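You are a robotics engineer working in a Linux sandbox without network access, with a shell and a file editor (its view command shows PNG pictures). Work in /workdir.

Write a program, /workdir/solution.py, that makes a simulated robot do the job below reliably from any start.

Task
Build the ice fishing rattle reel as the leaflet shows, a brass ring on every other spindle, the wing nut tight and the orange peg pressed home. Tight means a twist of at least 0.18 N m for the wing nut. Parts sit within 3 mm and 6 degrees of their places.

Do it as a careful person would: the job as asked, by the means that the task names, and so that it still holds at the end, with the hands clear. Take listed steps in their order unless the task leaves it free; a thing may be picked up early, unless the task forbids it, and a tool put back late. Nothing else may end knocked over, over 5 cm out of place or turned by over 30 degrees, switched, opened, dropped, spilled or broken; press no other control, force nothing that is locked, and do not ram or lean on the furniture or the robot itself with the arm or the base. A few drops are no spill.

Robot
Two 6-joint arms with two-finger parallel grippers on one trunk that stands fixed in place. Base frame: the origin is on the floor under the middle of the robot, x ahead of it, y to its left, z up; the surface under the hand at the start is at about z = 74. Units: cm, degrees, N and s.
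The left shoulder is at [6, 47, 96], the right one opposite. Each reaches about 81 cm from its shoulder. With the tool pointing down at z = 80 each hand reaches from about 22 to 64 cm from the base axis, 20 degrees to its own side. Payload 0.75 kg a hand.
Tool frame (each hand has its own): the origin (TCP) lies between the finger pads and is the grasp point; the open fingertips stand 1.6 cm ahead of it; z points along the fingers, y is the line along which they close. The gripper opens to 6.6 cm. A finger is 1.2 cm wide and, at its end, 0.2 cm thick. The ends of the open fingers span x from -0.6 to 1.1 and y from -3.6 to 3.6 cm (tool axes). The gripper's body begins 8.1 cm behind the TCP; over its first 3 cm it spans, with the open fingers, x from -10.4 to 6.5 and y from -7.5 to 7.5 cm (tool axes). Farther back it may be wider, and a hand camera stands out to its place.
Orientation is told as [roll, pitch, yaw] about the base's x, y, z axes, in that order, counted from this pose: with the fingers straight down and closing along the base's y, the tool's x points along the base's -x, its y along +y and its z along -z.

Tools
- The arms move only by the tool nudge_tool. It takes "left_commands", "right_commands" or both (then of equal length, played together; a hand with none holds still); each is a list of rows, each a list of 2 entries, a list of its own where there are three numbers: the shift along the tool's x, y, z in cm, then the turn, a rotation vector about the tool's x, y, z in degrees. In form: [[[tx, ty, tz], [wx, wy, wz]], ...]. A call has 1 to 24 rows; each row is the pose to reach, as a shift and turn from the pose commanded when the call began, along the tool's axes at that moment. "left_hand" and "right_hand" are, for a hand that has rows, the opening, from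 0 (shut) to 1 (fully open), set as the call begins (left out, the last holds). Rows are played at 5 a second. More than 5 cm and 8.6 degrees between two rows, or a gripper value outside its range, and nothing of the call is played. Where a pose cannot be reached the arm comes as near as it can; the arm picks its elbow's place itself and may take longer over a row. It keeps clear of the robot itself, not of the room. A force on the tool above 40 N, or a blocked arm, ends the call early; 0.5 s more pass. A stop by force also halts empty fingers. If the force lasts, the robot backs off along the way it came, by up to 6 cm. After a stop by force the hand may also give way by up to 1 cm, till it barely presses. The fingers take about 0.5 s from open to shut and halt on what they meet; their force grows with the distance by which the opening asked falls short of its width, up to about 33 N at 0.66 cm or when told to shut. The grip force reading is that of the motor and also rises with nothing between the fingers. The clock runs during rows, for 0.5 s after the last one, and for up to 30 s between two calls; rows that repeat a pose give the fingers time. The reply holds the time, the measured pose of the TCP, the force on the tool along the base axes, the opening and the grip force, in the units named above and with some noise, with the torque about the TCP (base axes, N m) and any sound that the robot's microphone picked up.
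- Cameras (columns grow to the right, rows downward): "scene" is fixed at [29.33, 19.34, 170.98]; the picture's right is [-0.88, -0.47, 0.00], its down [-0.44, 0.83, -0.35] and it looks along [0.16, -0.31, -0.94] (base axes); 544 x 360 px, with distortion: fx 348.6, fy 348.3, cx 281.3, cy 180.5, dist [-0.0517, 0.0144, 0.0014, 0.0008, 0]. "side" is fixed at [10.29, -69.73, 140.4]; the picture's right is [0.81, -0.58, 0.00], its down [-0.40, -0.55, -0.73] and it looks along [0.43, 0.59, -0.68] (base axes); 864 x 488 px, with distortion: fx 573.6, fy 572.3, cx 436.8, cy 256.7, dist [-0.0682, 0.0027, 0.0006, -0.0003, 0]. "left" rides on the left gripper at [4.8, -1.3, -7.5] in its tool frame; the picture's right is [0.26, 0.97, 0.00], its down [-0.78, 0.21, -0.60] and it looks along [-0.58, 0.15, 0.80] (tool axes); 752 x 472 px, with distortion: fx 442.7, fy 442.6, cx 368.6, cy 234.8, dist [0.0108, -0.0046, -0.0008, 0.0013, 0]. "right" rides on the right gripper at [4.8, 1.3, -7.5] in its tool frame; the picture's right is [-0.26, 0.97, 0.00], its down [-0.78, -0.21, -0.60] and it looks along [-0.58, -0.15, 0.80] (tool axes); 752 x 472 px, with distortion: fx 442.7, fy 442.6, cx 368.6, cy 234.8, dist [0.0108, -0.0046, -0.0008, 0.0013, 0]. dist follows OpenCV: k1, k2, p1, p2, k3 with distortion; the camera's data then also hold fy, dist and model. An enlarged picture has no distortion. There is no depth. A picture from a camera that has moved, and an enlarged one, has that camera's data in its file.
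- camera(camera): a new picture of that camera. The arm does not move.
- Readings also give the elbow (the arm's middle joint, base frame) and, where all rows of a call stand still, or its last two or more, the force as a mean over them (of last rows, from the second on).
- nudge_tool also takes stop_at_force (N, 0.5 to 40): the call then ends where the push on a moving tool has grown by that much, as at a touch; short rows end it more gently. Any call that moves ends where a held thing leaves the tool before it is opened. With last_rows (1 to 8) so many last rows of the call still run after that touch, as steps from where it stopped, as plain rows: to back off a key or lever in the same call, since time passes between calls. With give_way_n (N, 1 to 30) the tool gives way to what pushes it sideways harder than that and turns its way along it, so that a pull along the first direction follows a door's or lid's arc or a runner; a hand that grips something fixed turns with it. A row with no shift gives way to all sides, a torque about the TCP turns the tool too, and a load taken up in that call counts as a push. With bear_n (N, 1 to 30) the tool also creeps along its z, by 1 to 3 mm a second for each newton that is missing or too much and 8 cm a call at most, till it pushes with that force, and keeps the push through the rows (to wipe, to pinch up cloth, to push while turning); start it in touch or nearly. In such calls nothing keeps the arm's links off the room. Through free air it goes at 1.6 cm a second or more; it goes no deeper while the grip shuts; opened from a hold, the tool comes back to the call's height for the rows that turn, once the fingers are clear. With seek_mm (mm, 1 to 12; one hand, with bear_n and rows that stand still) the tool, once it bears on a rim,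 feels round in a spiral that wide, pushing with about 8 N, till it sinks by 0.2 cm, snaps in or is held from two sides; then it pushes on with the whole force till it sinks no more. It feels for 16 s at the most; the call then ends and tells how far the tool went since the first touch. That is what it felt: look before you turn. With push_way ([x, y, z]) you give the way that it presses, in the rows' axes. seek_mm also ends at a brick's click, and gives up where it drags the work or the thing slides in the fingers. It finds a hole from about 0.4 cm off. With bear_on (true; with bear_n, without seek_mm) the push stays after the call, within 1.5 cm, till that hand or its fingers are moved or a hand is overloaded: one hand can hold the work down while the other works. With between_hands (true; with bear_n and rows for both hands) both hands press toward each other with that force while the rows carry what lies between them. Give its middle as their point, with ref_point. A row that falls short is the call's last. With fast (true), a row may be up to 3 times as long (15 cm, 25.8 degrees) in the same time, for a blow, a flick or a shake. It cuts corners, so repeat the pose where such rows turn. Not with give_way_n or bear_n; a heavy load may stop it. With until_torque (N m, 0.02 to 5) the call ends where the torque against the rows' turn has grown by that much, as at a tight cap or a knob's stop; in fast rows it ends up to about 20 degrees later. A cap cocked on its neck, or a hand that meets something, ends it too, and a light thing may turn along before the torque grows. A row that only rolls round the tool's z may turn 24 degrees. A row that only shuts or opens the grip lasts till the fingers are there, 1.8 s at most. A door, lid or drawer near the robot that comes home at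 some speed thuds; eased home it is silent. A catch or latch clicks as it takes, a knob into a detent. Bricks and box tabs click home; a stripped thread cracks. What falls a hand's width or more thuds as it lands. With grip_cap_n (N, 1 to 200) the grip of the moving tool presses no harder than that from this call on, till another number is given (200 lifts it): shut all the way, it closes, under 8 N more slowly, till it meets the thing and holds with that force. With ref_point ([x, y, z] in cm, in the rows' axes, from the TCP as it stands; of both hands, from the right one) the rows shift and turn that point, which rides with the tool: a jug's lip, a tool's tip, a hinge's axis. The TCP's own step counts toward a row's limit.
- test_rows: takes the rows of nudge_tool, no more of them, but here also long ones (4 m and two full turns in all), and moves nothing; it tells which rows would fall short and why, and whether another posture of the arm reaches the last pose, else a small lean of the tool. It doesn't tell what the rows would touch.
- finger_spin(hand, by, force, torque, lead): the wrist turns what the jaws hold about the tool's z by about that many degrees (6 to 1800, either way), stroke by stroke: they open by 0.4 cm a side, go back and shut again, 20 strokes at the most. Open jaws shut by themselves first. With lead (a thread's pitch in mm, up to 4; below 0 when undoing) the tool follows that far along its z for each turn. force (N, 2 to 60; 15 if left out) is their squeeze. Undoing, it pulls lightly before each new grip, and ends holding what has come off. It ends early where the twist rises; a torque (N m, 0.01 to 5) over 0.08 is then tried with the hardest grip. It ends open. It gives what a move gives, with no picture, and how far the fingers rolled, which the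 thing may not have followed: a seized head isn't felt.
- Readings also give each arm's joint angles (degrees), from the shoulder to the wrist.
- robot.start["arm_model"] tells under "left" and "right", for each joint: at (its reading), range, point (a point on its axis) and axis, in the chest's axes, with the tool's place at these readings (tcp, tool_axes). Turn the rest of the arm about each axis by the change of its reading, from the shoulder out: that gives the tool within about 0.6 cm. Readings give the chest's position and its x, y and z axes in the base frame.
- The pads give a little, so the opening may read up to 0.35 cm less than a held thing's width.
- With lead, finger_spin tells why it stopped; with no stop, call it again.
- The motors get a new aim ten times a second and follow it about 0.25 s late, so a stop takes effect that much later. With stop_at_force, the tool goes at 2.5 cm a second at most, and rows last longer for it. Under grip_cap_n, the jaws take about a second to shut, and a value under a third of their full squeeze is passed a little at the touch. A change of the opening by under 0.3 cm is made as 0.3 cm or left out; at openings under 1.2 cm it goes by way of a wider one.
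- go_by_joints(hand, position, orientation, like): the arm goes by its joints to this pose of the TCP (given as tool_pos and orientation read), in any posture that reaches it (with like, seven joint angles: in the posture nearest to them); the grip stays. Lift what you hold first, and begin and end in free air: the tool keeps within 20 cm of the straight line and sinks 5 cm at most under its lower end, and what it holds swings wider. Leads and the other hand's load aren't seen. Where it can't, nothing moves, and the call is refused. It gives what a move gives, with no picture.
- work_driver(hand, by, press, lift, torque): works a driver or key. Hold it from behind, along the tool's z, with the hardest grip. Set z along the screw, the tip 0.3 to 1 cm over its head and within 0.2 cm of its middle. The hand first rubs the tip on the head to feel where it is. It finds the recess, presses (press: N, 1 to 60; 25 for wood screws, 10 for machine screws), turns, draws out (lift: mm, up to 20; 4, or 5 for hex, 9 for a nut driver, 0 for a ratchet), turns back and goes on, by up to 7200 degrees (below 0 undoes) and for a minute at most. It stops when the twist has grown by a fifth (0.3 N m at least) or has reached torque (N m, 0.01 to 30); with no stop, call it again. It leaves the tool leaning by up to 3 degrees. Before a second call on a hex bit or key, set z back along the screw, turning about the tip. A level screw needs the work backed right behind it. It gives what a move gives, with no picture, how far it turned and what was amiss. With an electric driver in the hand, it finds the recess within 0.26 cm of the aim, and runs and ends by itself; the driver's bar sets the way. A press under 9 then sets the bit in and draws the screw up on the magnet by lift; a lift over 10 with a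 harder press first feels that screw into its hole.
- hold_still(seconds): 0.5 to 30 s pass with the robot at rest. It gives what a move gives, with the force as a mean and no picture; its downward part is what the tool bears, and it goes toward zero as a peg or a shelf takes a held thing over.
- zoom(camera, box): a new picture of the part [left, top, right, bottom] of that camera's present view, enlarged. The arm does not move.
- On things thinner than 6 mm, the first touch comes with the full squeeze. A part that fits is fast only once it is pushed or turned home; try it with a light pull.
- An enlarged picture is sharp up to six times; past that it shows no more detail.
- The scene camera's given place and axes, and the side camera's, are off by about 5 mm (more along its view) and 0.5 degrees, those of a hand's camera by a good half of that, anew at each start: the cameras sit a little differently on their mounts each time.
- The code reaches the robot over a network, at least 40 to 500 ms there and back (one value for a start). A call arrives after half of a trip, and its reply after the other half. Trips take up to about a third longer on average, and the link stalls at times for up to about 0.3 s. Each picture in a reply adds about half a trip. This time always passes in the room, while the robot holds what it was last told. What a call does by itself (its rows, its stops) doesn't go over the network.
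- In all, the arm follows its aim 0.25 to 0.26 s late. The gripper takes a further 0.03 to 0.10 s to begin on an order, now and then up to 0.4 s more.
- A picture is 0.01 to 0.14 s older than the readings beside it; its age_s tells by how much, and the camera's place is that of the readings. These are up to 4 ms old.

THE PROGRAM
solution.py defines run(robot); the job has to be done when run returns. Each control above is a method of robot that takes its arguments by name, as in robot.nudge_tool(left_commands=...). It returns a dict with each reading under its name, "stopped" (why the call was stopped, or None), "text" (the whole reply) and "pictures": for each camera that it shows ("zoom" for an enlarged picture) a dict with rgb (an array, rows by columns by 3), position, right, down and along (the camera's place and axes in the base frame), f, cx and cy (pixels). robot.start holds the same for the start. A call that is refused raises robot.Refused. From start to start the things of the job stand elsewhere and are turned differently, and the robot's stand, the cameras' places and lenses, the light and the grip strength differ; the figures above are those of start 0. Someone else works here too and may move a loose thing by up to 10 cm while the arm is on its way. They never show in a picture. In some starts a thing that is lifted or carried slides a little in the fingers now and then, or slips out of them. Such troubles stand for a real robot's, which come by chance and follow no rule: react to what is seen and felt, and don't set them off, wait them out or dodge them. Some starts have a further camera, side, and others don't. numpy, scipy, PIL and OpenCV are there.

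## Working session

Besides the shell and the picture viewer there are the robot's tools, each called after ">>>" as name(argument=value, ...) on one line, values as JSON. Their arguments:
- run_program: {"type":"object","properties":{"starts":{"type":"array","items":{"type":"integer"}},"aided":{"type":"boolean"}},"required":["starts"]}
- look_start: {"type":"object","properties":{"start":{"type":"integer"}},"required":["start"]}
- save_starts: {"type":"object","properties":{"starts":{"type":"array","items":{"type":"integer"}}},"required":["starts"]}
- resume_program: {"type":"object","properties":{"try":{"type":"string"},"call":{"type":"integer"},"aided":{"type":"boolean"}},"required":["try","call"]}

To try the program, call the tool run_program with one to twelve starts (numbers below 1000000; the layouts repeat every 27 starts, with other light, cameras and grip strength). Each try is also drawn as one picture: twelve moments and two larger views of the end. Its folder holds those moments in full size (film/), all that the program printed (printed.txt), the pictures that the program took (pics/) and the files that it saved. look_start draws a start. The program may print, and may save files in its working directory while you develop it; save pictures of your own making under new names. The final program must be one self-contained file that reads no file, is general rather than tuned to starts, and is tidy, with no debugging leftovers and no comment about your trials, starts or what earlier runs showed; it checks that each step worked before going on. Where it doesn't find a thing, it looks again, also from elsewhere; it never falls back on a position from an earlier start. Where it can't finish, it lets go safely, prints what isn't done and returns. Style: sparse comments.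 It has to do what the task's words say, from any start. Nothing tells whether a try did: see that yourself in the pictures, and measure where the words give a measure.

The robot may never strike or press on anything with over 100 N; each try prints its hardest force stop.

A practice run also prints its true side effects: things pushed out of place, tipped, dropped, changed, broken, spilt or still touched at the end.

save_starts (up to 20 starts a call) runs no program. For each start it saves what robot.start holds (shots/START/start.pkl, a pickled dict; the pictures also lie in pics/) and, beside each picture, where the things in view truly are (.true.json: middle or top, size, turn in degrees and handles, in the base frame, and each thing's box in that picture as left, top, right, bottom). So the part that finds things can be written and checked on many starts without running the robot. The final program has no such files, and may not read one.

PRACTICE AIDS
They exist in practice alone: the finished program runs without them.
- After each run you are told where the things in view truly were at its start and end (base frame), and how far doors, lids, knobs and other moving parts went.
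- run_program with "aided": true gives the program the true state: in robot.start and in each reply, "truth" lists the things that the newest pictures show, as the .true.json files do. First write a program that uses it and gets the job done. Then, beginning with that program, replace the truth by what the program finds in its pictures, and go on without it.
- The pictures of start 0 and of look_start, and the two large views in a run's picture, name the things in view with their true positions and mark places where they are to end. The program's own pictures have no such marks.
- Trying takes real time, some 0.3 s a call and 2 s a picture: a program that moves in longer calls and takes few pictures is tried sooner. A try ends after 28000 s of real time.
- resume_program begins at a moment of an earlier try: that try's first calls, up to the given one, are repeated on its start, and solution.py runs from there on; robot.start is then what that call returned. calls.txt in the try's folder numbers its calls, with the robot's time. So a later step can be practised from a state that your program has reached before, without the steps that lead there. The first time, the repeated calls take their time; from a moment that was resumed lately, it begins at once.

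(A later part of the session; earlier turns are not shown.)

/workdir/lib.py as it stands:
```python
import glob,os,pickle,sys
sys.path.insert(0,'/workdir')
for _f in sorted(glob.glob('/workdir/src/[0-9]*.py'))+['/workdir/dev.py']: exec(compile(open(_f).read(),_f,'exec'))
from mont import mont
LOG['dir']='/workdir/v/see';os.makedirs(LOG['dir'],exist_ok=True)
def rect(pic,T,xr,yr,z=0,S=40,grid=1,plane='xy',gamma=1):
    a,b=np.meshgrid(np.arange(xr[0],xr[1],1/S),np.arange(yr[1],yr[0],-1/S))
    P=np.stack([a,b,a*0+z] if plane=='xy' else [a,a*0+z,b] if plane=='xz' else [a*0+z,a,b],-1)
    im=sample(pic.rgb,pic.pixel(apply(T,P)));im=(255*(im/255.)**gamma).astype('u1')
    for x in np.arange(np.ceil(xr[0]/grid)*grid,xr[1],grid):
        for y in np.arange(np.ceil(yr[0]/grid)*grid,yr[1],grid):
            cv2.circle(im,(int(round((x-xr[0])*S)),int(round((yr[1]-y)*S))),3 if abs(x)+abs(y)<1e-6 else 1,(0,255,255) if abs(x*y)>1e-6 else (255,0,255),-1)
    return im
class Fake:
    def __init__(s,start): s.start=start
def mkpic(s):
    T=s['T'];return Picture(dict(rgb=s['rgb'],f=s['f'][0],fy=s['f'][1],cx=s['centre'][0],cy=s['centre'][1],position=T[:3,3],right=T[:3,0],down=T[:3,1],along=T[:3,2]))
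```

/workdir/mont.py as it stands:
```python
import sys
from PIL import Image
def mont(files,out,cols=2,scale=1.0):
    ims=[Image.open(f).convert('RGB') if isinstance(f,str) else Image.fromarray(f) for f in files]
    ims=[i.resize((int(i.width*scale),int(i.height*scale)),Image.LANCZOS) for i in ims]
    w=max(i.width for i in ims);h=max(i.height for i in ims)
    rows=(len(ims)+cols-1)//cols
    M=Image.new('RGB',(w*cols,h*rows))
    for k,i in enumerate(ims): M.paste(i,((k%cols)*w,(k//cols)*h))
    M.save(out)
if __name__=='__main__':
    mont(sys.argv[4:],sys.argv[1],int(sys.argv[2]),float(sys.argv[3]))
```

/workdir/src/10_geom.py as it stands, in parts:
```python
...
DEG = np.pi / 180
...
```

```bash
cd /workdir && cat > showmoves.py <<'E'
from lib import *
L=pickle.load(open(sys.argv[1]+'/log.pkl','rb'))
a,b=int(sys.argv[2]),int(sys.argv[3])
for i,m in list(enumerate(L['move']))[a:b]:
    f=lambda v:' '.join(f'{x:6.2f}' for x in v/DEG)
    print(i,m['side'][0],f"{m['t']:.0f} n{m['n']:2d} | want",f(m['goal']-m['q0']),'| lead',f(m['aim']-m['goal']),'| short',f(m['goal']-m['q']))
E
python showmoves.py runs/012_start0 8 99; python mont.py v/a.png 2 1 runs/012_start0/see0{10,13}.jpg
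```

```text
8 l 44 n17 | want  57.19 -63.51  59.88  12.71  19.23 -45.52 | lead   0.15  -1.16   0.30   0.51   0.09  -0.46 | short  -0.19   0.60  -0.34  -0.17  -0.22   0.21
9 r 49 n17 | want  70.74  59.27 -45.58 -26.26 -29.47  56.13 | lead   0.14   0.30  -0.81  -0.42  -0.07   0.31 | short  -0.11  -0.68  -0.14   0.09  -0.13  -0.12
10 r 52 n 8 | want  -3.77  10.97  -5.68  -1.14  -7.03  -0.40 | lead  -0.12   0.00  -0.89  -0.37  -0.15  -0.21 | short   0.03  -0.51   0.11   0.08  -0.13   0.04
11 r 53 n 1 | want   0.07  -0.13  -0.14   0.00   0.00   0.00 | lead   0.08  -1.05  -0.83   0.02  -0.07   0.02 | short   0.02  -0.13   0.14  -0.20  -0.13   0.11
12 r 57 n 5 | want   0.00  -2.69  -1.15   1.51   3.44  -2.29 | lead  -0.01  -1.13  -0.74   0.37   0.08  -0.19 | short   0.01  -1.62  -0.26  -0.48   0.30  -0.41
13 r 61 n 8 | want   4.32   1.57  -6.43  -3.88  11.94  19.58 | lead   0.09  -0.30  -0.90  -0.32   0.26   0.23 | short  -0.06  -0.29  -0.35   0.04   0.13  -0.52
14 r 63 n 6 | want  -0.06   2.26   0.89  -1.02  -3.16   1.65 | lead  -0.10  -0.47   0.36  -0.29  -0.23  -0.07 | short  -0.04   0.04  -0.11  -0.30  -0.50   0.26
15 r 69 n18 | want -11.31 -32.70  26.34  30.07   3.25 -82.16 | lead  -0.10  -1.43   0.36   0.08  -0.23  -0.44 | short  -0.13  -0.12  -0.45  -0.04  -0.03   0.28
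16 r 75 n14 | want -60.64 -41.79  30.74  -0.09  20.43   6.81 | lead  -0.18  -1.50   0.09  -0.12   0.34  -0.07 | short   0.14   0.94  -0.34   0.07  -0.04   0.27
17 l 80 n19 | want -51.96  61.14 -26.83 -35.37 -50.91  75.47 | lead  -0.19   0.30   0.10  -0.38  -0.05   0.21 | short   0.25  -0.23  -0.31  -0.32   0.16   0.36
18 l 83 n 5 | want  -1.62   6.81  -4.26  -2.57  -3.18   1.46 | lead  -0.04   0.16  -0.90  -0.57   0.04   0.43 | short   0.10  -0.26  -0.03  -0.37  -0.12   0.46
19 l 84 n 1 | want   0.07   0.14  -0.35   0.00   0.00   0.00 | lead   0.03   0.01  -0.92  -0.19  -0.04   0.18 | short   0.07  -0.26   0.08   0.12   0.06  -0.18
20 l 90 n16 | want -12.30  -1.93 -30.07  36.08  20.98 -67.73 | lead   0.02  -0.14  -0.87   0.40  -0.04  -0.33 | short   0.03  -0.08  -0.42  -0.05   0.29  -0.01
21 l 93 n 3 | want  -0.06   1.31   0.85   0.24  -2.05  -0.37 | lead   0.04  -0.19  -0.09   0.37  -0.03  -0.34 | short  -0.01  -0.23  -0.14  -0.28  -0.21   0.32
22 l 94 n 1 | want  -0.08   0.01  -0.37   0.00   0.00   0.00 | lead   0.03  -0.59  -1.12  -0.29  -0.01   0.27 | short  -0.10  -0.02   0.15   0.29   0.21  -0.22
23 l 96 n 1 | want  -0.02  -0.09   0.32   0.00   0.00   0.00 | lead  -0.03  -0.86  -0.17  -0.29  -0.01   0.27 | short   0.01  -0.16   0.01   0.04  -0.22  -0.08
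24 l 97 n 1 | want   0.02  -0.08  -0.18   0.00   0.00   0.00 | lead   0.07  -0.95  -1.03  -0.29  -0.01   0.27 | short   0.02  -0.04   0.29   0.20  -0.10  -0.05
25 l 98 n 1 | want   0.07  -0.00   0.20   0.00   0.00   0.00 | lead   0.08  -0.65  -0.17  -0.29  -0.01   0.27 | short   0.06  -0.03  -0.09   0.35  -0.28  -0.14
26 l 100 n 1 | want   0.16   0.07  -0.32   0.00   0.00   0.00 | lead   0.12  -0.33  -0.86  -0.29  -0.01   0.27 | short   0.06  -0.22   0.20   0.06  -0.03  -0.13
27 l 102 n 5 | want   0.08   0.73   1.29  -0.11  -2.02   0.19 | lead   0.16  -0.46  -0.22  -0.79  -0.16   0.70 | short   0.01   0.69   0.38   0.22  -0.29  -0.26
```

View /workdir/v/a.png

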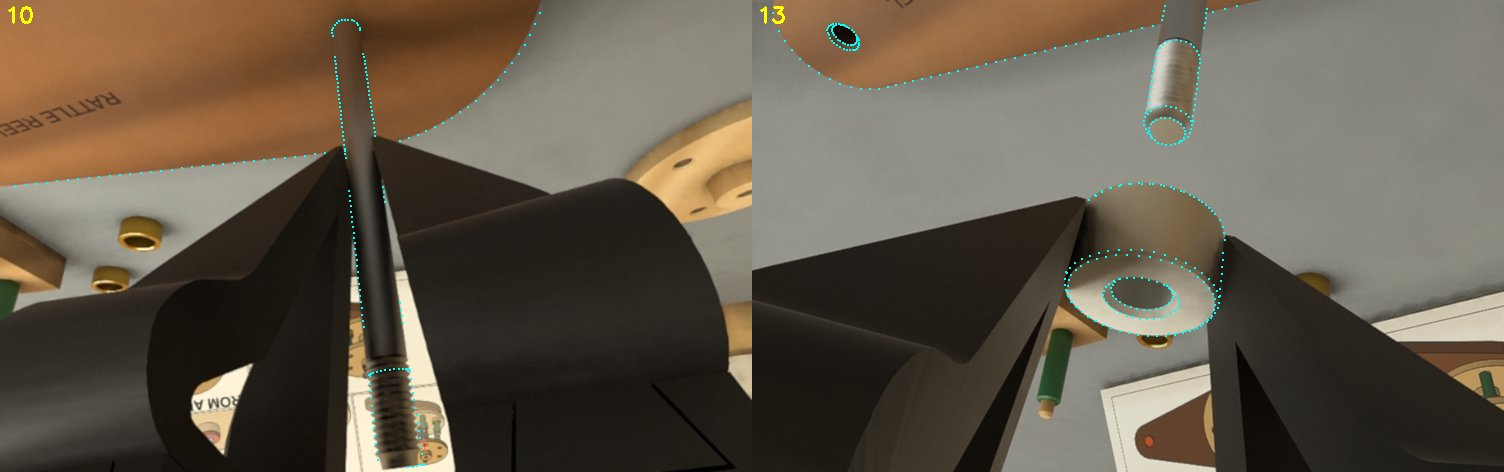

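```bash
cd /workdir; ls; wc -l src/*.py; cat src/10_geom.py src/20_models.py src/25_parts.py
```

```text
__pycache__
dev.py
exp.py
lib.py
m1.py
m2.py
m3.py
m4.py
m5.py
m6.py
m7.py
mfit.py
mk.sh
mont.py
pics
plot.py
runs
s1.py
shots
showlog.py
showmoves.py
solution.py
src
start0
t0.py
t1.py
t2.py
v
  116 src/10_geom.py
  152 src/20_models.py
   54 src/25_parts.py
  121 src/30_vision.py
  117 src/35_filter.py
  174 src/40_arm.py
   53 src/50_bench.py
  104 src/60_plan.py
   85 src/70_moves.py
   93 src/kin0.py
  105 src/vis0.py
 1174 total
"""Builds the rattle reel with both arms, guided by fitting the parts' shapes to the cameras' pictures.

Lengths are in cm and angles in radians; a pose is a 4 x 4 matrix.
"""
import collections
import functools
import itertools

import cv2
import numpy as np
from scipy.spatial import ConvexHull

DEG = np.pi / 180
UP = np.array([0., 0., 1.])
TABLE = 74.0


class Trouble(Exception):
    """A step did not work out."""


# ---------------------------------------------------------------- geometry

def expm(v):
    return cv2.Rodrigues(np.asarray(v, float))[0]


def logm(R):
    v = np.array([R[2, 1] - R[1, 2], R[0, 2] - R[2, 0], R[1, 0] - R[0, 1]]) / 2
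    s = np.linalg.norm(v)
    angle = np.arctan2(s, (np.trace(R) - 1) / 2)
    return v * angle / max(s, 1e-12) if angle < 3 else cv2.Rodrigues(np.array(R))[0].ravel()


def ry(a):
    c, s = np.cos(a), np.sin(a)
    return np.array([[c, 0, s], [0, 1, 0], [-s, 0, c]])


def rz(a):
    c, s = np.cos(a), np.sin(a)
    return np.array([[c, -s, 0], [s, c, 0], [0, 0, 1]])


def pose(p=(0, 0, 0), R=None):
    T = np.eye(4)
    T[:3, 3] = p
    if R is not None:
        T[:3, :3] = R
    return T


def inv(T):
    return pose(-T[:3, :3].T @ T[:3, 3], T[:3, :3].T)


def apply(T, P):
    return np.asarray(P, float) @ T[:3, :3].T + T[:3, 3]


def bump(T, x):
    return T @ pose(x[:3], expm(x[3:6]))


def offset(A, B):
    """The x for which bump(A, x) is B."""
    D = inv(A) @ B
    return np.r_[D[:3, 3], logm(D[:3, :3])]


def shifted(T, d):
    return pose(T[:3, 3] + d, T[:3, :3])


def unit(v):
    return v / (np.linalg.norm(v, axis=-1, keepdims=True) + 1e-12)


def turn_onto(a, b):
    w = np.cross(unit(a), unit(b))
    return expm(unit(w) * np.arctan2(np.linalg.norm(w), unit(a) @ unit(b)))


def wrap(a, period=2 * np.pi):
    return (a + period / 2) % period - period / 2


def bearing(v):
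    return np.arctan2(v[1], v[0])


def heading(a):
    return np.array([np.cos(a), np.sin(a), 0.])


def lean(T):
    return np.arccos(np.clip(T[2, 2], -1, 1))


def yaw_of(T):
    return bearing((turn_onto(T[:3, 2], UP) @ T[:3, :3])[:, 0])


def upright(x, y, z, yaw=0.):
    return pose((x, y, z), rz(yaw))


def spaced(a, b, step):
    return np.linspace(a, b, int(np.ceil(np.linalg.norm(np.subtract(b, a)) / step)) + 1)


def facing(azimuth, tilt):
    """Tool axes: fingers down, then tipped forward by tilt toward the azimuth."""
    return rz(azimuth) @ ry(np.pi - tilt)


# ---------------------------------------------------------------- shapes

class Lathe:
    """A turned solid about z: outer and inner profile as (radius, height), and six holes on a circle."""

    def __init__(self, outer, inner=None, holes=None):
        self.outer = np.array(outer, float)
        self.inner = None if inner is None else np.array(inner, float)
        self.holes = None if holes is None else np.array(holes, float)
        self.radius, self.low, self.high = self.outer[:, 0].max(), self.outer[0, 1], self.outer[-1, 1]
        circles = [(0, 0, r, z) for r, z in list(outer) + list(inner or [])]
        circles += [(x, y, r, z) for x, y, _ in HOLES for r, z in holes or []]
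        P, D = [], []
        for x, y, r, z in circles:
            a = np.linspace(0, 2 * np.pi, int(18 + 26 * r), endpoint=False)
            P.append(np.c_[x + r * np.cos(a), y + r * np.sin(a), z + 0 * a])
            D.append(np.c_[-np.sin(a), np.cos(a), 0 * a])
        self.creases = np.vstack(P), np.vstack(D)
        profile = np.vstack([spaced(a, b, .6)[1:] for a, b in zip(self.outer[:-1], self.outer[1:])] + [outer[0]])
        self.skin = np.array([r * heading(a) + z * UP for r, z in profile for a in spaced(0, 2 * np.pi, .55 / r)[1:]])

    def inside(self, P, e=.012):
        z, r = P[..., 2], np.hypot(P[..., 0], P[..., 1])
        rs, zs = self.outer.T
        m = (z > self.low + e) & (z < self.high - e)
        m &= r < np.minimum(np.interp(z + e, zs, rs), np.interp(z - e, zs, rs)) - e
        if self.inner is not None:
            m &= r > np.interp(z, self.inner[:, 1], self.inner[:, 0]) + e
        if self.holes is not None:
            a = wrap(np.arctan2(P[..., 1], P[..., 0]), np.pi / 3)
            m &= np.hypot(r * np.cos(a) - CAGE, r * np.sin(a)) > np.interp(z, self.holes[:, 1], self.holes[:, 0]) + e
        return m

    def hides(self, P, eye):
        d = eye - P + 1e-9
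        a, b = (d[:, :2] ** 2).sum(1), (P[:, :2] * d[:, :2]).sum(1)
        root = np.sqrt(np.maximum(b * b - a * ((P[:, :2] ** 2).sum(1) - self.radius ** 2), 0))
        u, v = (self.low - P[:, 2]) / d[:, 2], (self.high - P[:, 2]) / d[:, 2]
        t0 = np.maximum(np.maximum((-b - root) / a, np.minimum(u, v)), 0)
        t1 = np.minimum(np.minimum((-b + root) / a, np.maximum(u, v)), 1)
        hit = t1 > t0
        if hit.any():
            t = t0[hit, None] + (t1 - t0)[hit, None] * RAY_STEPS
            hit[hit] = self.inside(P[hit, None] + d[hit, None] * t[..., None]).any(1)
        return hit

    def edges(self, eye):
        P, D = [self.creases[0]], [self.creases[1]]
        for (r0, z0), (r1, z1) in zip(self.outer[:-1], self.outer[1:]):
            c = (r0 + (r1 - r0) * (eye[2] - z0) / (z1 - z0)) / (np.hypot(eye[0], eye[1]) + 1e-9)
            if z1 - z0 < .19 or abs(c) >= 1:
                continue
            t = np.linspace(.1, .9, int(2 + 6 * (z1 - z0)))[:, None]
            for side in (1, -1):
                h = heading(bearing(eye) + side * np.arccos(c))
                a, b = r0 * h + z0 * UP, r1 * h + z1 * UP
                P.append(a + t * (b - a))
                D.append(0 * t + unit(b - a))
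        return np.vstack(P), np.vstack(D)


class Block:
    """The convex hull of some corners."""

    def __init__(self, corners, density=3., slack=.012):
        self.corners, self.slack = np.array(corners, float), slack
        hull = ConvexHull(self.corners)
        self.planes = np.unique(hull.equations.round(6), axis=0)
        P, D, N = [], [], []
        for i, (face, others) in enumerate(zip(hull.simplices, hull.neighbors)):
            for k, j in enumerate(others):
                normals = hull.equations[[i, j], :3]
                if j > i and normals[0] @ normals[1] < .9995:
                    a, b = self.corners[np.delete(face, k)]
                    n = int(np.ceil(np.linalg.norm(b - a) * density))
                    P += [a + (b - a) * (m + .5) / n for m in range(n)]
                    D += [unit(b - a)] * n
                    N += [normals] * n
        self.points, self.ways, self.normals = np.array(P), np.array(D), np.array(N)
        self.sharp = (self.normals[:, 0] * self.normals[:, 1]).sum(1) < .8
        low, high = self.corners.min(0), self.corners.max(0)
        top = np.array(list(itertools.product(spaced(low[0], high[0], .8), spaced(low[1], high[1], .8), high[2:])))
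        self.skin = np.vstack([self.points[::max(1, int(density / 1.5))], top[self.distance(top) < .01]])

    def distance(self, P):
        return (P @ self.planes[:, :3].T + self.planes[:, 3]).max(-1)

    def hides(self, P, eye):
        depth = P @ self.planes[:, :3].T + self.planes[:, 3] + self.slack
        rate = (eye - P) @ self.planes[:, :3].T + 1e-12
        t = -depth / rate
        return np.where(rate < 0, t, 0).max(1).clip(0) < np.where(rate > 0, t, 1).min(1).clip(max=1)

    def edges(self, eye):
        front = np.einsum('ijk,ik->ij', self.normals, eye - self.points) > 0
        use = (front[:, 0] != front[:, 1]) | (self.sharp & front[:, 0])
        return self.points[use], self.ways[use]


class Pit:
    """The mouth of a blind hole: it shows an edge and hides nothing."""
    skin = np.zeros((0, 3))

    def __init__(self, circles):
        self.creases = Lathe(circles).creases

    def hides(self, P, eye):
        return np.zeros(len(P), bool)

    def edges(self, eye):
        return self.creases


class Group:
    """Several shapes, each at its pose."""

    def __init__(self, *members):
        self.members = [m if isinstance(m, tuple) else (m, np.eye(4)) for m in members]

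    def skin(self):
        return np.vstack([apply(T, shape.skin) for shape, T in self.members])

    def hides(self, P, eye):
        hidden = np.zeros(len(P), bool)
        for shape, T in self.members:
            back = inv(T)
            hidden |= shape.hides(apply(back, P), apply(back, eye))
        return hidden

    def edges(self, eye):
        found = [(shape.edges(apply(inv(T), eye)), T) for shape, T in self.members]
        return np.vstack([apply(T, e[0]) for e, T in found]), np.vstack([e[1] @ T[:3, :3].T for e, T in found])


def box(xs, ys, zs):
    return Block(list(itertools.product(xs, ys, zs)))


def bore(r, h, c, way=1):
    return [(r + way * c, 0), (r, c), (r, h - c), (r + way * c, h)]


def tube(outer, inner, h, c_outer, c_inner):
    return Lathe(bore(outer, h, c_outer, -1), bore(inner, h, c_inner))


RAY_STEPS = np.r_[np.geomspace(.005, .1, 7), np.linspace(.16, .98, 13)]
CAGE = 4.4
HOLES = [CAGE * heading(k * np.pi / 3) for k in range(6)]


def section(xs, ys, z):
    return list(itertools.product(xs, ys, [z]))


FULL_OPENING = 6.6
FINGERTIP = np.array([.27, 0, 1.6])
FINGER = Block(section((-.23, .77), (0, .2), 1.6) + section((-1.92, 1.76), (.48, 2.3), -3.3), 5)
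KNUCKLE = Block(section((-1.92, 1.76), (.48, 2.3), -3.3) + section((-2.7, 2.9), (.6, 2.7), -4.6)
                + section((-2.7, 2.9), (.7, 2.7), -5.8) + section((-2, 2), (.8, 2.7), -7.3))
HOUSING = [box((-2, 2.1), (-7.5, 7.5), (-9.8, -7.2)), box((2, 6.5), (-2.4, 2.4), (-9.4, -7)),
           box((-4.2, 3.2), (-4, 4), (-23, -8.3)),
           Block([(x, y, z) for y in (-2.7, 2.7)
                  for x, z in ((-10.3, -9.1), (-11.5, -11.6), (-7.5, -13.7), (-4, -11), (-4, -13.3))])]


def jaws(width, shapes=(FINGER, KNUCKLE)):
    return [(shape, pose((0, s * width / 2, 0), np.diag([1, s, 1]))) for s in (1, -1) for shape in shapes]


def at_height(z):
    return pose((0, 0, z))


TAIL = 14.8
BOARD = Block([x * heading(0) + r * heading(a) + z * UP for x, r, n in ((0, 5.5, 48), (15, 2.2, 18))
               for a in np.arange(n) * 2 * np.pi / n for z in (.22, 2)], 2.5, slack=.15)
AXLE = Lathe([(.39, 2), (.39, 11.25), (.4, 12.85), (.3, 13)])
SOCKET = Pit([(.415, 1.88), (.535, 2)])
BASE = Group(BOARD, AXLE, (SOCKET, pose((TAIL, 0, 0))))
SPACER = tube(1.1, .44, 1.2, .05, .1)
DISC = Lathe([(6, 0), (6, 1), (1.5, 1.001), (1.5, 2.35), (1.45, 2.4)], bore(.44, 2.4, .1), bore(.44, 1, .12))
SLEEVE = tube(1.3, .44, 3.15, .05, .1)
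SPINDLE = Lathe([(.25, 0), (.4, .15), (.4, .899), (.6, .9), (.7, 1), (.7, 5.4), (.6, 5.5), (.4, 5.501), (.4, 6.25),
                 (.25, 6.4)])
RING = tube(1.15, .82, 1.2, .05, .08)
WASHER = tube(1.4, .44, .4, .04, .06)
COLLAR = tube(1.1, .44, .5, .04, .08)
WING = [(.84, .16), (1.2, .2), (1.91, 1.12), (1.96, 1.7), (1.61, 1.98), (1.11, 1.75), (.65, 1)]
NUT = Group(Lathe([(.9, 0), (.765, 1.02)], [(.435, 0), (.435, 1.02)]),
            *[Block([(s * x, y, z) for x, z in WING for y in (-.16, .16)], 6) for s in (1, -1)])
PEG = Lathe([(.27, 0), (.4, .16), (.4, 1.399), (.8, 1.4), (.8, 3.6), (.4, 4), (.4, 4.4), (.8, 4.8), (.8, 5.1),
             (.63, 5.25)])
RACK = box((-6, 6), (-4, 4), (0, 2.2))
TRAY = Group(box((-1.85, 8.15), (-2.2, 2.2), (0, 1.2)), box((-1.65, 6.15), (-.67, .67), (1.2, 2)),
             box((8.15, 12.15), (-2.2, 2.2), (0, 2.8)))

Kind = collections.namedtuple('Kind', 'name shape width grip period', defaults=(0, 0, 0))
KINDS = {k.name: k for k in (
    Kind('reel arm', BASE, .8, 6.5, 2 * np.pi), Kind('spacer', SPACER, 2.2, .3), Kind('disc', DISC, 3, 1.3, np.pi / 3),
    Kind('sleeve', SLEEVE, 2.6, 1.6), Kind('spindle', SPINDLE, 1.4, 3.9), Kind('ring', RING, 2.3, .3),
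    Kind('washer', WASHER, 2.8, -.1), Kind('collar', COLLAR, 2.2, -.05), Kind('wing nut', NUT, 1.7, .25, np.pi),
    Kind('peg', PEG, 1.6, 2.8), Kind('rack', RACK, period=np.pi), Kind('tray', TRAY, period=2 * np.pi))}
```

```bash
cd /workdir; cat src/30_vision.py src/35_filter.py
```

```text
# ---------------------------------------------------------------- pictures

class Picture:
    def __init__(self, data):
        self.rgb = np.ascontiguousarray(data['rgb'])
        self.size = np.array(self.rgb.shape[1::-1])
        self.f = np.array([data['f'], data.get('fy', data['f'])])
        self.centre = np.array([data['cx'], data['cy']])
        self.dist = data.get('dist')
        u, _, v = np.linalg.svd(np.array([data['right'], data['down'], data['along']]).T)
        self.T = pose(data['position'], u @ v)
        self.tone = cv2.GaussianBlur(20 * np.sqrt(self.rgb.astype('f4') + 8), (0, 0), .7)

    def pixel(self, P):
        """Pixels of points given in the camera's frame."""
        u = P[..., :2] / np.maximum(P[..., 2:], .1)
        if self.dist is not None:
            k, x, y = self.dist, u[..., 0], u[..., 1]
            r = np.minimum(x * x + y * y, 2)
            g = 1 + r * (k[0] + r * (k[1] + r * k[4]))
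            u = np.stack([x * g + 2 * k[2] * x * y + k[3] * (r + 2 * x * x),
                          y * g + k[2] * (r + 2 * y * y) + 2 * k[3] * x * y], -1)
        return u * self.f + self.centre

    def shows(self, uv, margin=0):
        return ((uv >= margin) & (uv <= self.size - 1 - margin)).all(-1)

    def outline(self, shape, T, cover):
        """The edge points of a shape at T that are in sight, and their directions."""
        eye = inv(T)[:3, 3]
        P, D = shape.edges(eye)
        C = apply(T, P)
        use = self.shows(self.pixel(C), 4) & (C[:, 2] > 1)
        use[use] = ~shape.hides(P[use], eye)
        use[use] = ~cover.hides(C[use], np.zeros(3))
        return P[use], D[use]

    def trace(self, T, P, D):
        uv = self.pixel(apply(T, P))
        along = unit(self.pixel(apply(T, P + .01 * D)) - uv)
        return uv, np.c_[-along[:, 1], along[:, 0]]

    def crossings(self, uv, across, reach):
        """Offset and strength of the picture's edges along each point's normal."""
        steps = np.arange(-reach - 2, reach + 3)
        line = uv[:, None] + across[:, None] * steps[:, None]
        along = np.c_[across[:, 1], -across[:, 0]][:, None]
        profile = sum(sample(self.tone, line + k * along) for k in (-3, -1.5, 0, 1.5, 3)) / 5
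        slope = np.linalg.norm(profile[:, 2:] - profile[:, :-2], axis=2) / 3.5
        a, b, c = slope[:, :-2], slope[:, 1:-1], slope[:, 2:]
        peak = (b > a) & (b >= c)
        return steps[2:-2] + np.where(peak, .5 * (a - c) / np.minimum(a - 2 * b + c, -1e-6), 0), b * peak

    def floor(self):
        """The edge strength that grain alone gives."""
        grain = self.tone[2::4, 2:] - self.tone[2::4, :-2]
        return .35 + .45 * np.percentile(np.linalg.norm(grain, axis=2), 35)

    def search(self, shape, guesses, cover, reach):
        """Slides the outline of each guess over the picture; gives (guess, pose), the best on its edges first."""
        step = int(np.clip(self.f[0] / guesses[0][2, 3] / 22, 1, 5))
        small = cv2.GaussianBlur(cv2.resize(self.tone, None, fx=1 / step, fy=1 / step,
                                            interpolation=cv2.INTER_AREA), (0, 0), .8)
        gx, gy = cv2.Sobel(small, -1, 1, 0) / 8, cv2.Sobel(small, -1, 0, 1) / 8
        slopes = [np.linalg.norm(gx * np.cos(a) + gy * np.sin(a), axis=2) for a in np.arange(8) * np.pi / 8]
        slopes = [np.sqrt(np.minimum(s, 12)) for s in slopes]
        r = int(reach / step) + 1
        maps = [np.pad(slopes[k] - .6 * slopes[(k + 4) % 8], r + 2) for k in range(8)]
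        found = []
        for n, T in enumerate(guesses):
            P, D = self.outline(shape, T, cover)
            if len(P) < 12:
                continue
            uv, across = self.trace(T, P[::1 + len(P) // 300], D[::1 + len(P) // 300])
            ways = np.round(np.arctan2(across[:, 1], across[:, 0]) / np.pi * 8).astype(int) % 8
            spots = np.round((uv + .5) / step + 1.5).astype(int)
            score = sum(maps[k][v:v + 2 * r + 1, u:u + 2 * r + 1] for (u, v), k in zip(spots, ways)) / len(uv)
            for _ in range(2):
                v, u = np.unravel_index(score.argmax(), score.shape)
                ray = apply(T, P.mean(0))
                goal = ray / ray[2] + np.r_[np.array([u - r, v - r]) * step / self.f, 0]
                found.append((score[v, u], n, pose(R=turn_onto(ray, goal)) @ T))
                score[max(v - 4, 0):v + 5, max(u - 4, 0):u + 5] = -9
        return [f[1:] for f in sorted(found, key=lambda f: -f[0])]

    def fit(self, shape, T, expected, spread, cover):
        """Draws the outline onto the picture's edges, starting at T, under a prior of covariance spread.

        Gives the pose, the information that the edges hold about it, and the share of the outline that was met.
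        """
        prior, floor = np.linalg.inv(spread), self.floor()
        coarse = np.clip(self.f[0] / T[2, 3] * .09, 3, 12)
        for n, gate in enumerate(np.r_[np.geomspace(coarse, 1.1, 7), 1, 1]):
            if n in (0, 2, 5):
                P, D = self.outline(shape, T, cover)
                if len(P) < 12:
                    return T, np.zeros((6, 6)), 0.
            uv, across = self.trace(T, P, D)
            C = apply(T, P)
            g = across * self.f / C[:, 2:]
            g = np.c_[g, -(g * C[:, :2]).sum(1) / C[:, 2]] @ T[:3, :3]
            J = np.c_[g, np.cross(P, g)]
            where, strength = self.crossings(uv, across, int(2 * gate + 2))
            worth = np.sqrt(np.clip(strength - floor, 0, 10) / 10)
            rows, x, pull = np.arange(len(P)), np.zeros(6), offset(T, expected)
            for _ in range(4):
                weights = worth * np.exp(-.5 * ((where - (J @ x)[:, None]) / gate) ** 2)
                best = weights.argmax(1)
                w = weights[rows, best] * min(.7, 20 / len(P))
                info = J.T @ (J * w[:, None])
                x = np.linalg.solve(info + prior, J.T @ (w * where[rows, best]) + prior @ pull)
            T = bump(T, x)
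        met = (np.abs(where - (J @ x)[:, None]) < 1.2) & (strength > 1.5 * floor)
        return T, info, met.any(1).mean()


def sample(image, uv):
    uv = uv.astype('f4')
    return cv2.remap(image, uv[..., 0], uv[..., 1], cv2.INTER_LINEAR, borderMode=cv2.BORDER_REPLICATE)


# ---------------------------------------------------------------- where things are

def spread(across, up, tilt, turn):
    return np.array([across, across, up, tilt * DEG, tilt * DEG, turn * DEG])


class Filter:
    """A Kalman filter over the errors of all frames: arms, cameras and things."""
    NOISE = np.diag(spread(.012, .012, .05, .05) ** 2)

    def __init__(self):
        self.x, self.P = np.zeros(0), np.zeros((0, 0))

    def add(self, count):
        self.x, self.P = np.pad(self.x, (0, count)), np.pad(self.P, (0, count))
        return np.arange(len(self.x) - count, len(self.x))

    def forget(self, slots):
        self.x[slots] = self.P[slots] = self.P[:, slots] = 0

    def loosen(self, slots, by):
        self.P[slots, slots] += np.square(by)

    def predict(self, camera, thing):
        """The thing's pose from the camera, its Jacobian and its covariance."""
        T = inv(camera.at()) @ thing.at()
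        H = np.zeros((6, len(self.x)))
        for i in set(camera.chain()) ^ set(thing.chain()):
            self.x[i] += 1e-5
            H[:, i] = offset(T, inv(camera.at()) @ thing.at()) / 1e-5
            self.x[i] -= 1e-5
        return T, H, H @ self.P @ H.T + self.NOISE

    def update(self, camera, thing, seen, info):
        before = self.x.copy()
        for _ in range(2):
            T, H, S = self.predict(camera, thing)
            gain = self.P @ H.T @ np.linalg.inv(S)
            self.x = before + gain @ (offset(T, seen) + H @ (self.x - before))
        self.P = self.P - gain @ (S - np.linalg.inv(np.linalg.inv(S) + info)) @ gain.T


class Frame:
    """A pose on a parent frame, with an error in the filter."""

    def __init__(self, belief, parent, T, doubt):
        self.belief, self.slots = belief, belief.add(6)
        self.put(parent, T, doubt)

    def put(self, parent, T, doubt, lie=np.eye(4)):
        self.parent, self.base, self.lie = parent, T, lie
        self.belief.forget(self.slots)
        self.loosen(doubt)

    def loosen(self, doubt):
        self.belief.loosen(self.slots, doubt)

    def local(self):
        x = self.belief.x[self.slots]
        return self.base @ pose(x[:3], expm([x[3], x[4], 0]) @ rz(x[5])) @ self.lie

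    def at(self):
        return self.local() if self.parent is None else self.parent.at() @ self.local()

    def chain(self):
        return list(self.slots) + ([] if self.parent is None else self.parent.chain())


class Thing(Frame):
    def __init__(self, belief, kind, parent, T, doubt):
        super().__init__(belief, parent, T, doubt)
        self.kind, self.name, self.shape, self.period = kind, kind.name, kind.shape, kind.period

    def place(self):
        return self.at()[:3, 3]


def sight(picture, camera, thing, cover, least=.5):
    """Looks for the thing where the filter allows it to be; if it is there, the filter takes it in."""
    belief, shape, turn = thing.belief, thing.shape, thing.slots[5]
    T, _, S = belief.predict(camera, thing)
    middle = apply(T, shape.skin.mean(0))
    if middle[2] < 1:
        return False
    view = turn_onto(middle, UP) @ T[:3, :3]
    *across, deep = np.sqrt(np.diag(view @ S[:3, :3] @ view.T))
    size, distance = np.ptp(shape.skin, axis=0).max() / 2, np.linalg.norm(middle)
    turn_doubt = min(2.5 * np.sqrt(belief.P[turn, turn]), thing.period / 2)
    turns = spaced(-turn_doubt, turn_doubt, .4 / size) if turn_doubt * size > .2 else [0.]
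    scale_doubt = 2 * deep / distance
    scales = spaced(1 - scale_doubt, 1 + scale_doubt, .2 / size) if scale_doubt * size > .15 else [1.]
    was, guesses = belief.x[turn], []
    for a in turns:
        belief.x[turn] = was + a
        G = inv(camera.at()) @ thing.at()
        guesses += [(was + a, shifted(G, (k - 1) * middle)) for k in scales]
    reach = (3.5 * max(across) + .15) * picture.f[0] / distance
    best = (least, None)
    for k, start in picture.search(shape, [G for _, G in guesses], cover, reach)[:4]:
        belief.x[turn] = guesses[k][0]
        T, _, S = belief.predict(camera, thing)
        seen, info, share = picture.fit(shape, start, T, S, cover)
        miss = offset(T, seen)
        odd = miss @ np.linalg.solve(S, miss)
        TRACE('cand', thing, picture, seen, cover, share, odd)
        if share - .005 * odd > best[0]:
            best = (share - .005 * odd, (belief.x[turn], seen, info, share, odd, miss))
    if best[1] is None:
        belief.x[turn] = was
        TRACE('miss', thing, picture, T, cover, 0, 0)
        return False
    belief.x[turn], seen, info = best[1][:3]
    TRACE('seen', thing, picture, seen, cover, *best[1][3:], camera=camera, info=info)
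    belief.update(camera, thing, seen, info)
    return True
```

```bash
cd /workdir; cat src/40_arm.py src/50_bench.py
```

```text
# ---------------------------------------------------------------- arms

UPPER_ARM, FOREARM, WRIST, BEND = 30.58, 30.0, 19.97, 11.23 * DEG
LOWEST = np.array([-120, -60, 20, -150, 14, -168]) * DEG
HIGHEST = np.array([120, 68, 150, 150, 120, 168]) * DEG
FINGERS_DOWN = np.diag([-1., 1, -1])


def forward(q):
    """The tool's pose from the shoulder."""
    turn = rz(q[0])
    fore = turn @ ry(q[1] + q[2])
    R = fore @ rz(q[3]) @ ry(q[4]) @ rz(q[5])
    return pose(turn @ ry(q[1] + BEND)[:, 2] * UPPER_ARM + fore[:, 2] * FOREARM + R[:, 2] * WRIST, R)


def backward(T):
    w = T[:3, 3] - WRIST * T[:3, 2]
    d, line = np.linalg.norm(w), np.arctan2(np.hypot(w[0], w[1]), w[2])
    a = np.arccos(np.clip((UPPER_ARM ** 2 + d * d - FOREARM ** 2) / (2 * UPPER_ARM * d), -1, 1))
    b = np.arccos(np.clip((FOREARM ** 2 + d * d - UPPER_ARM ** 2) / (2 * FOREARM * d), -1, 1))
    M = (rz(bearing(w)) @ ry(line + b)).T @ T[:3, :3]
    return np.array([bearing(w), line - a - BEND, a + b + BEND, np.arctan2(M[1, 2], M[0, 2]),
                     np.arccos(np.clip(M[2, 2], -1, 1)), np.arctan2(M[2, 1], -M[2, 0])])


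def loads(q):
    """Gravity's torque on the second to fifth joint, roughly from -1 to 1."""
    upper, s, c = np.sin(q[1] + BEND), np.sin(q[1] + q[2]), np.cos(q[1] + q[2])
    hand = s * np.cos(q[4]) + c * np.cos(q[3]) * np.sin(q[4])
    return np.array([.55 * upper + .35 * s + .1 * hand, .78 * s + .22 * hand, -s * np.sin(q[3]) * np.sin(q[4]),
                     c * np.sin(q[4]) + s * np.cos(q[3]) * np.cos(q[4])])


def margin(q):
    """How far a posture is from the joints' limits, a stretched elbow and a straight wrist."""
    return min((q - LOWEST).min(), (HIGHEST - q).min(), q[2] - 36 * DEG)


class Arm:
    """One arm. q is what its joints read; at() is where the tool truly is, as far as the filter knows."""
    DOUBT = np.r_[np.array([1, 1, 1, 2, 2, 2, .6, .6, .8, .8]) * DEG, .2, .12, .08, .2]
    PLAY = np.array([.22, .9, .6, .35, .35, .35]) * DEG

    def __init__(self, robot, side, belief):
        self.robot, self.side, self.belief = robot, side, belief
        self.sign = 1 if side == 'left' else -1
        self.shoulder = np.array([6., 47 * self.sign, 96])
        self.slots = belief.add(len(self.DOUBT))
        belief.loosen(self.slots, self.DOUBT)
        self.lead = np.array([-self.PLAY, self.PLAY])
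        self.take(robot.start)
        self.aim = None
        self.first = Picture(robot.start['pictures'][side])
        self.mount = inv(self.read) @ self.first.T
        self.camera = Frame(belief, self, self.mount, spread(.2, .45, .25, .25))
        self.load = None

    def take(self, reply):
        roll, pitch, yaw = np.array(reply[self.side + '_orientation']) * DEG
        self.read = pose(reply[self.side + '_tool_pos'], rz(yaw) @ ry(pitch) @ expm([roll, 0, 0]) @ FINGERS_DOWN)
        self.q = backward(shifted(self.read, -self.shoulder))
        self.width, self.reply = reply[self.side + '_width'], reply

    def error(self, q):
        x = self.belief.x[self.slots]
        return x[:6] + np.r_[0, x[6:10] * loads(q), 0]

    def root(self):
        return self.shoulder + self.belief.x[self.slots[10]] * UP

    def at(self, q=None):
        q = self.q if q is None else q
        return shifted(forward(q + self.error(q)), self.root()) @ pose(self.belief.x[self.slots[11:]])

    def chain(self):
        return list(self.slots)

    def joints(self, T):
        q = backward(shifted(T @ pose(-self.belief.x[self.slots[11:]]), -self.root()))
        return q - self.error(q - self.error(q))

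    def picture(self, box=None):
        if box is None:
            picture = Picture(self.robot.camera(camera=self.side)['pictures'][self.side])
        else:
            picture = Picture(self.robot.zoom(camera=self.side, box=box)['pictures']['zoom'])
        self.q = backward(shifted(picture.T @ inv(self.mount), -self.shoulder))
        return picture

    def anchor(self):
        """Rows count from the commanded pose; this makes that pose known again."""
        self.aim = shifted(forward(self.q + self.lead.mean(0)), self.shoulder)
        M = self.aim[:3, :3] @ FINGERS_DOWN
        angles = np.array([np.arctan2(M[2, 1], M[2, 2]), -np.arcsin(M[2, 0]), bearing(M[:, 0])]) / DEG
        self.take(self.robot.go_by_joints(hand=self.side, position=self.aim[:3, 3].tolist(),
                                          orientation=angles.tolist(), like=list(self.reply[self.side + '_joint angles'])))

    def play(self, aims, opening=None, **options):
        """Commands these joint angles, one after another; tells why the arm stopped early, if it did."""
        poses = [self.aim]
        for q in aims:
            step = offset(poses[-1], shifted(forward(q), self.shoulder))
            n = int(max(np.linalg.norm(step[:3]) / 4.9, np.linalg.norm(step[3:]) / (8.4 * DEG))) + 1
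            poses += [bump(poses[-1], step * k / n) for k in range(1, n + 1)]
        if opening is not None:
            options[self.side + '_hand'] = float(np.clip(opening / FULL_OPENING, 0, 1))
        for i in range(1, len(poses), 24):
            rows = [offset(self.aim, T) for T in poses[i:i + 24]]
            options[self.side + '_commands'] = [[x[:3].tolist(), (x[3:] / DEG).tolist()] for x in rows]
            self.take(self.robot.nudge_tool(**options))
            self.aim = poses[i + len(rows) - 1]
            if self.reply['stopped']:
                self.aim = None
                return self.reply['stopped']

    def follow(self, path, opening=None, rest=2, free=True, **options):
        """Goes along a path of joint readings, leading each joint by what its friction holds back."""
        if self.aim is None:
            self.anchor()
        middle, way, aims, q0 = self.lead.mean(0), np.zeros(6), [], self.q
        mark = self.q
        for q in path:
            moved = np.abs(q - mark) > np.array([.02, .02, .03, .1, .1, .15]) * DEG
            way, mark = np.where(moved, np.sign(q - mark), way), np.where(moved, q, mark)
            aims.append(q + middle + way * (self.lead[1] - middle))
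        stopped = self.play(aims + aims[-1:] * rest + [path[-1] + middle], opening, **options)
        short = path[-1] - self.q
        TRACE('move', self, q0, path, aims[-1], way, free, stopped)
        if free and not stopped:
            if np.abs(short).max() > 2.5 * DEG:
                self.aim = None
            else:
                for j in np.flatnonzero(way):
                    self.lead[int(way[j] > 0), j] += np.clip(.6 * short[j], -.3 * DEG, .3 * DEG)
        return stopped

    def line(self, start, goal, step):
        """Joint readings along a straight line of the tool."""
        x = offset(start, goal)
        n = int(max(np.linalg.norm(x[:3]) / step, np.linalg.norm(x[3:]) / (2.2 * step * DEG))) + 1
        return [self.joints(bump(start, x * k / n)) for k in range(1, n + 1)]

    def glide(self, goal, step=1.5, **options):
        return self.follow(self.line(self.at(), goal, step), **options)

    def settle(self, goal, point=FINGERTIP, within=.06):
        """Brings a point of the tool to the goal with the first three joints, and gives what is left."""
        for attempt in range(7):
            miss = goal - apply(self.at(), point)
            if np.linalg.norm(miss * [1, 1, .4]) < within * (1 + attempt / 5) or attempt == 6:
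                return miss
            J = np.array([apply(self.at(self.q + d), point) - apply(self.at(), point) for d in np.eye(6)[:3] * 1e-4])
            self.follow([self.q + np.r_[np.linalg.solve(J.T / 1e-4, miss), 0, 0, 0]])

    def grip(self, opening, rows=3, **options):
        if self.aim is None:
            self.anchor()
        return self.play([backward(shifted(self.aim, -self.shoulder))] * rows, opening, **options)

    def arc(self, q0, q1, floor):
        """Joint readings from one posture to another, raised where the fingertips would dip under the floor."""
        A, B = self.at(q0), self.at(q1)
        n = int(max(np.abs(q1 - q0).max() / (6 * DEG), np.linalg.norm(A[:3, 3] - B[:3, 3]) / 3.5)) + 1
        path = []
        for k in range(1, n):
            q = q0 + (q1 - q0) * k / n
            for _ in range(3):
                tip = apply(self.at(q), FINGERTIP) - self.shoulder
                q[1] -= max(floor - self.shoulder[2] - tip[2], 0) / max(np.hypot(tip[0], tip[1]), 20)
            path.append(q)
        return path + [q1]


# ---------------------------------------------------------------- the bench and what is on it

class Bench:
    def __init__(self, robot):
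        self.robot, self.belief = robot, Filter()
        self.arms = [Arm(robot, side, self.belief) for side in ('left', 'right')]
        self.things, self.leaflet, self.busy = [], None, None

    def add(self, name, parent, T, doubt):
        self.things.append(Thing(self.belief, KINDS[name], parent, T, doubt))
        return self.things[-1]

    def cover(self, camera, but=None):
        """All that may hide a thing from a camera, in that camera's frame."""
        solids = [(t.shape, t.at()) for t in self.things if t is not but]
        solids += [(shape, arm.at() @ T) for arm in self.arms for shape, T in jaws(arm.width)]
        solids += [(shape, arm.at()) for arm in self.arms if arm.camera is not camera for shape in HOUSING]
        back = inv(camera.at())
        return Group(*[(shape, back @ T) for shape, T in solids])

    def find_fingers(self, arm, picture):
        """The fingers in the picture tell how the camera sits on the hand."""
        tips = Thing(self.belief, Kind('fingers', Group(*jaws(arm.width, [FINGER]))), arm, np.eye(4), np.zeros(6))
        return sight(picture, arm.camera, tips, Group(*[(s, inv(arm.camera.local()) @ T)
                                                       for s, T in jaws(arm.width, [KNUCKLE])]), .3)

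    def snapshot(self, arm, things):
        """A picture of the hand's camera, enlarged as far as these things are sure to stay in it."""
        spots = []
        for thing in things:
            T, _, S = self.belief.predict(arm.camera, thing)
            P = apply(T, thing.shape.skin)
            room = (3 * np.sqrt(np.linalg.eigvalsh(S[:3, :3])[1]) + .4) * arm.first.f[0] / P[:, 2:].clip(4)
            spots += [arm.first.pixel(P) - room, arm.first.pixel(P) + room]
        size = arm.first.size
        low, high = np.vstack(spots).min(0).clip(0, size), np.vstack(spots).max(0).clip(0, size)
        half = size * max(((high - low) / size).max(), .25) / 2
        if half[0] > .42 * size[0]:
            return arm.picture()
        middle = np.clip((low + high) / 2, half, size - half)
        return arm.picture([int(v) for v in np.r_[middle - half, middle + half]])

    def see(self, arm, *things, least=.5):
        picture = self.snapshot(arm, things)
        return [sight(picture, arm.camera, t, self.cover(arm.camera, t), least) for t in things]


def viewpoint(target, azimuth, tilt, distance, angle=23 * DEG):
    """The tool's pose at which its camera has the target at this distance, just beyond the fingertips."""
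    R = facing(azimuth, tilt)
    return pose(target - R @ [4.8 - distance * np.sin(angle), 0, distance * np.cos(angle) - 7.5], R)
```

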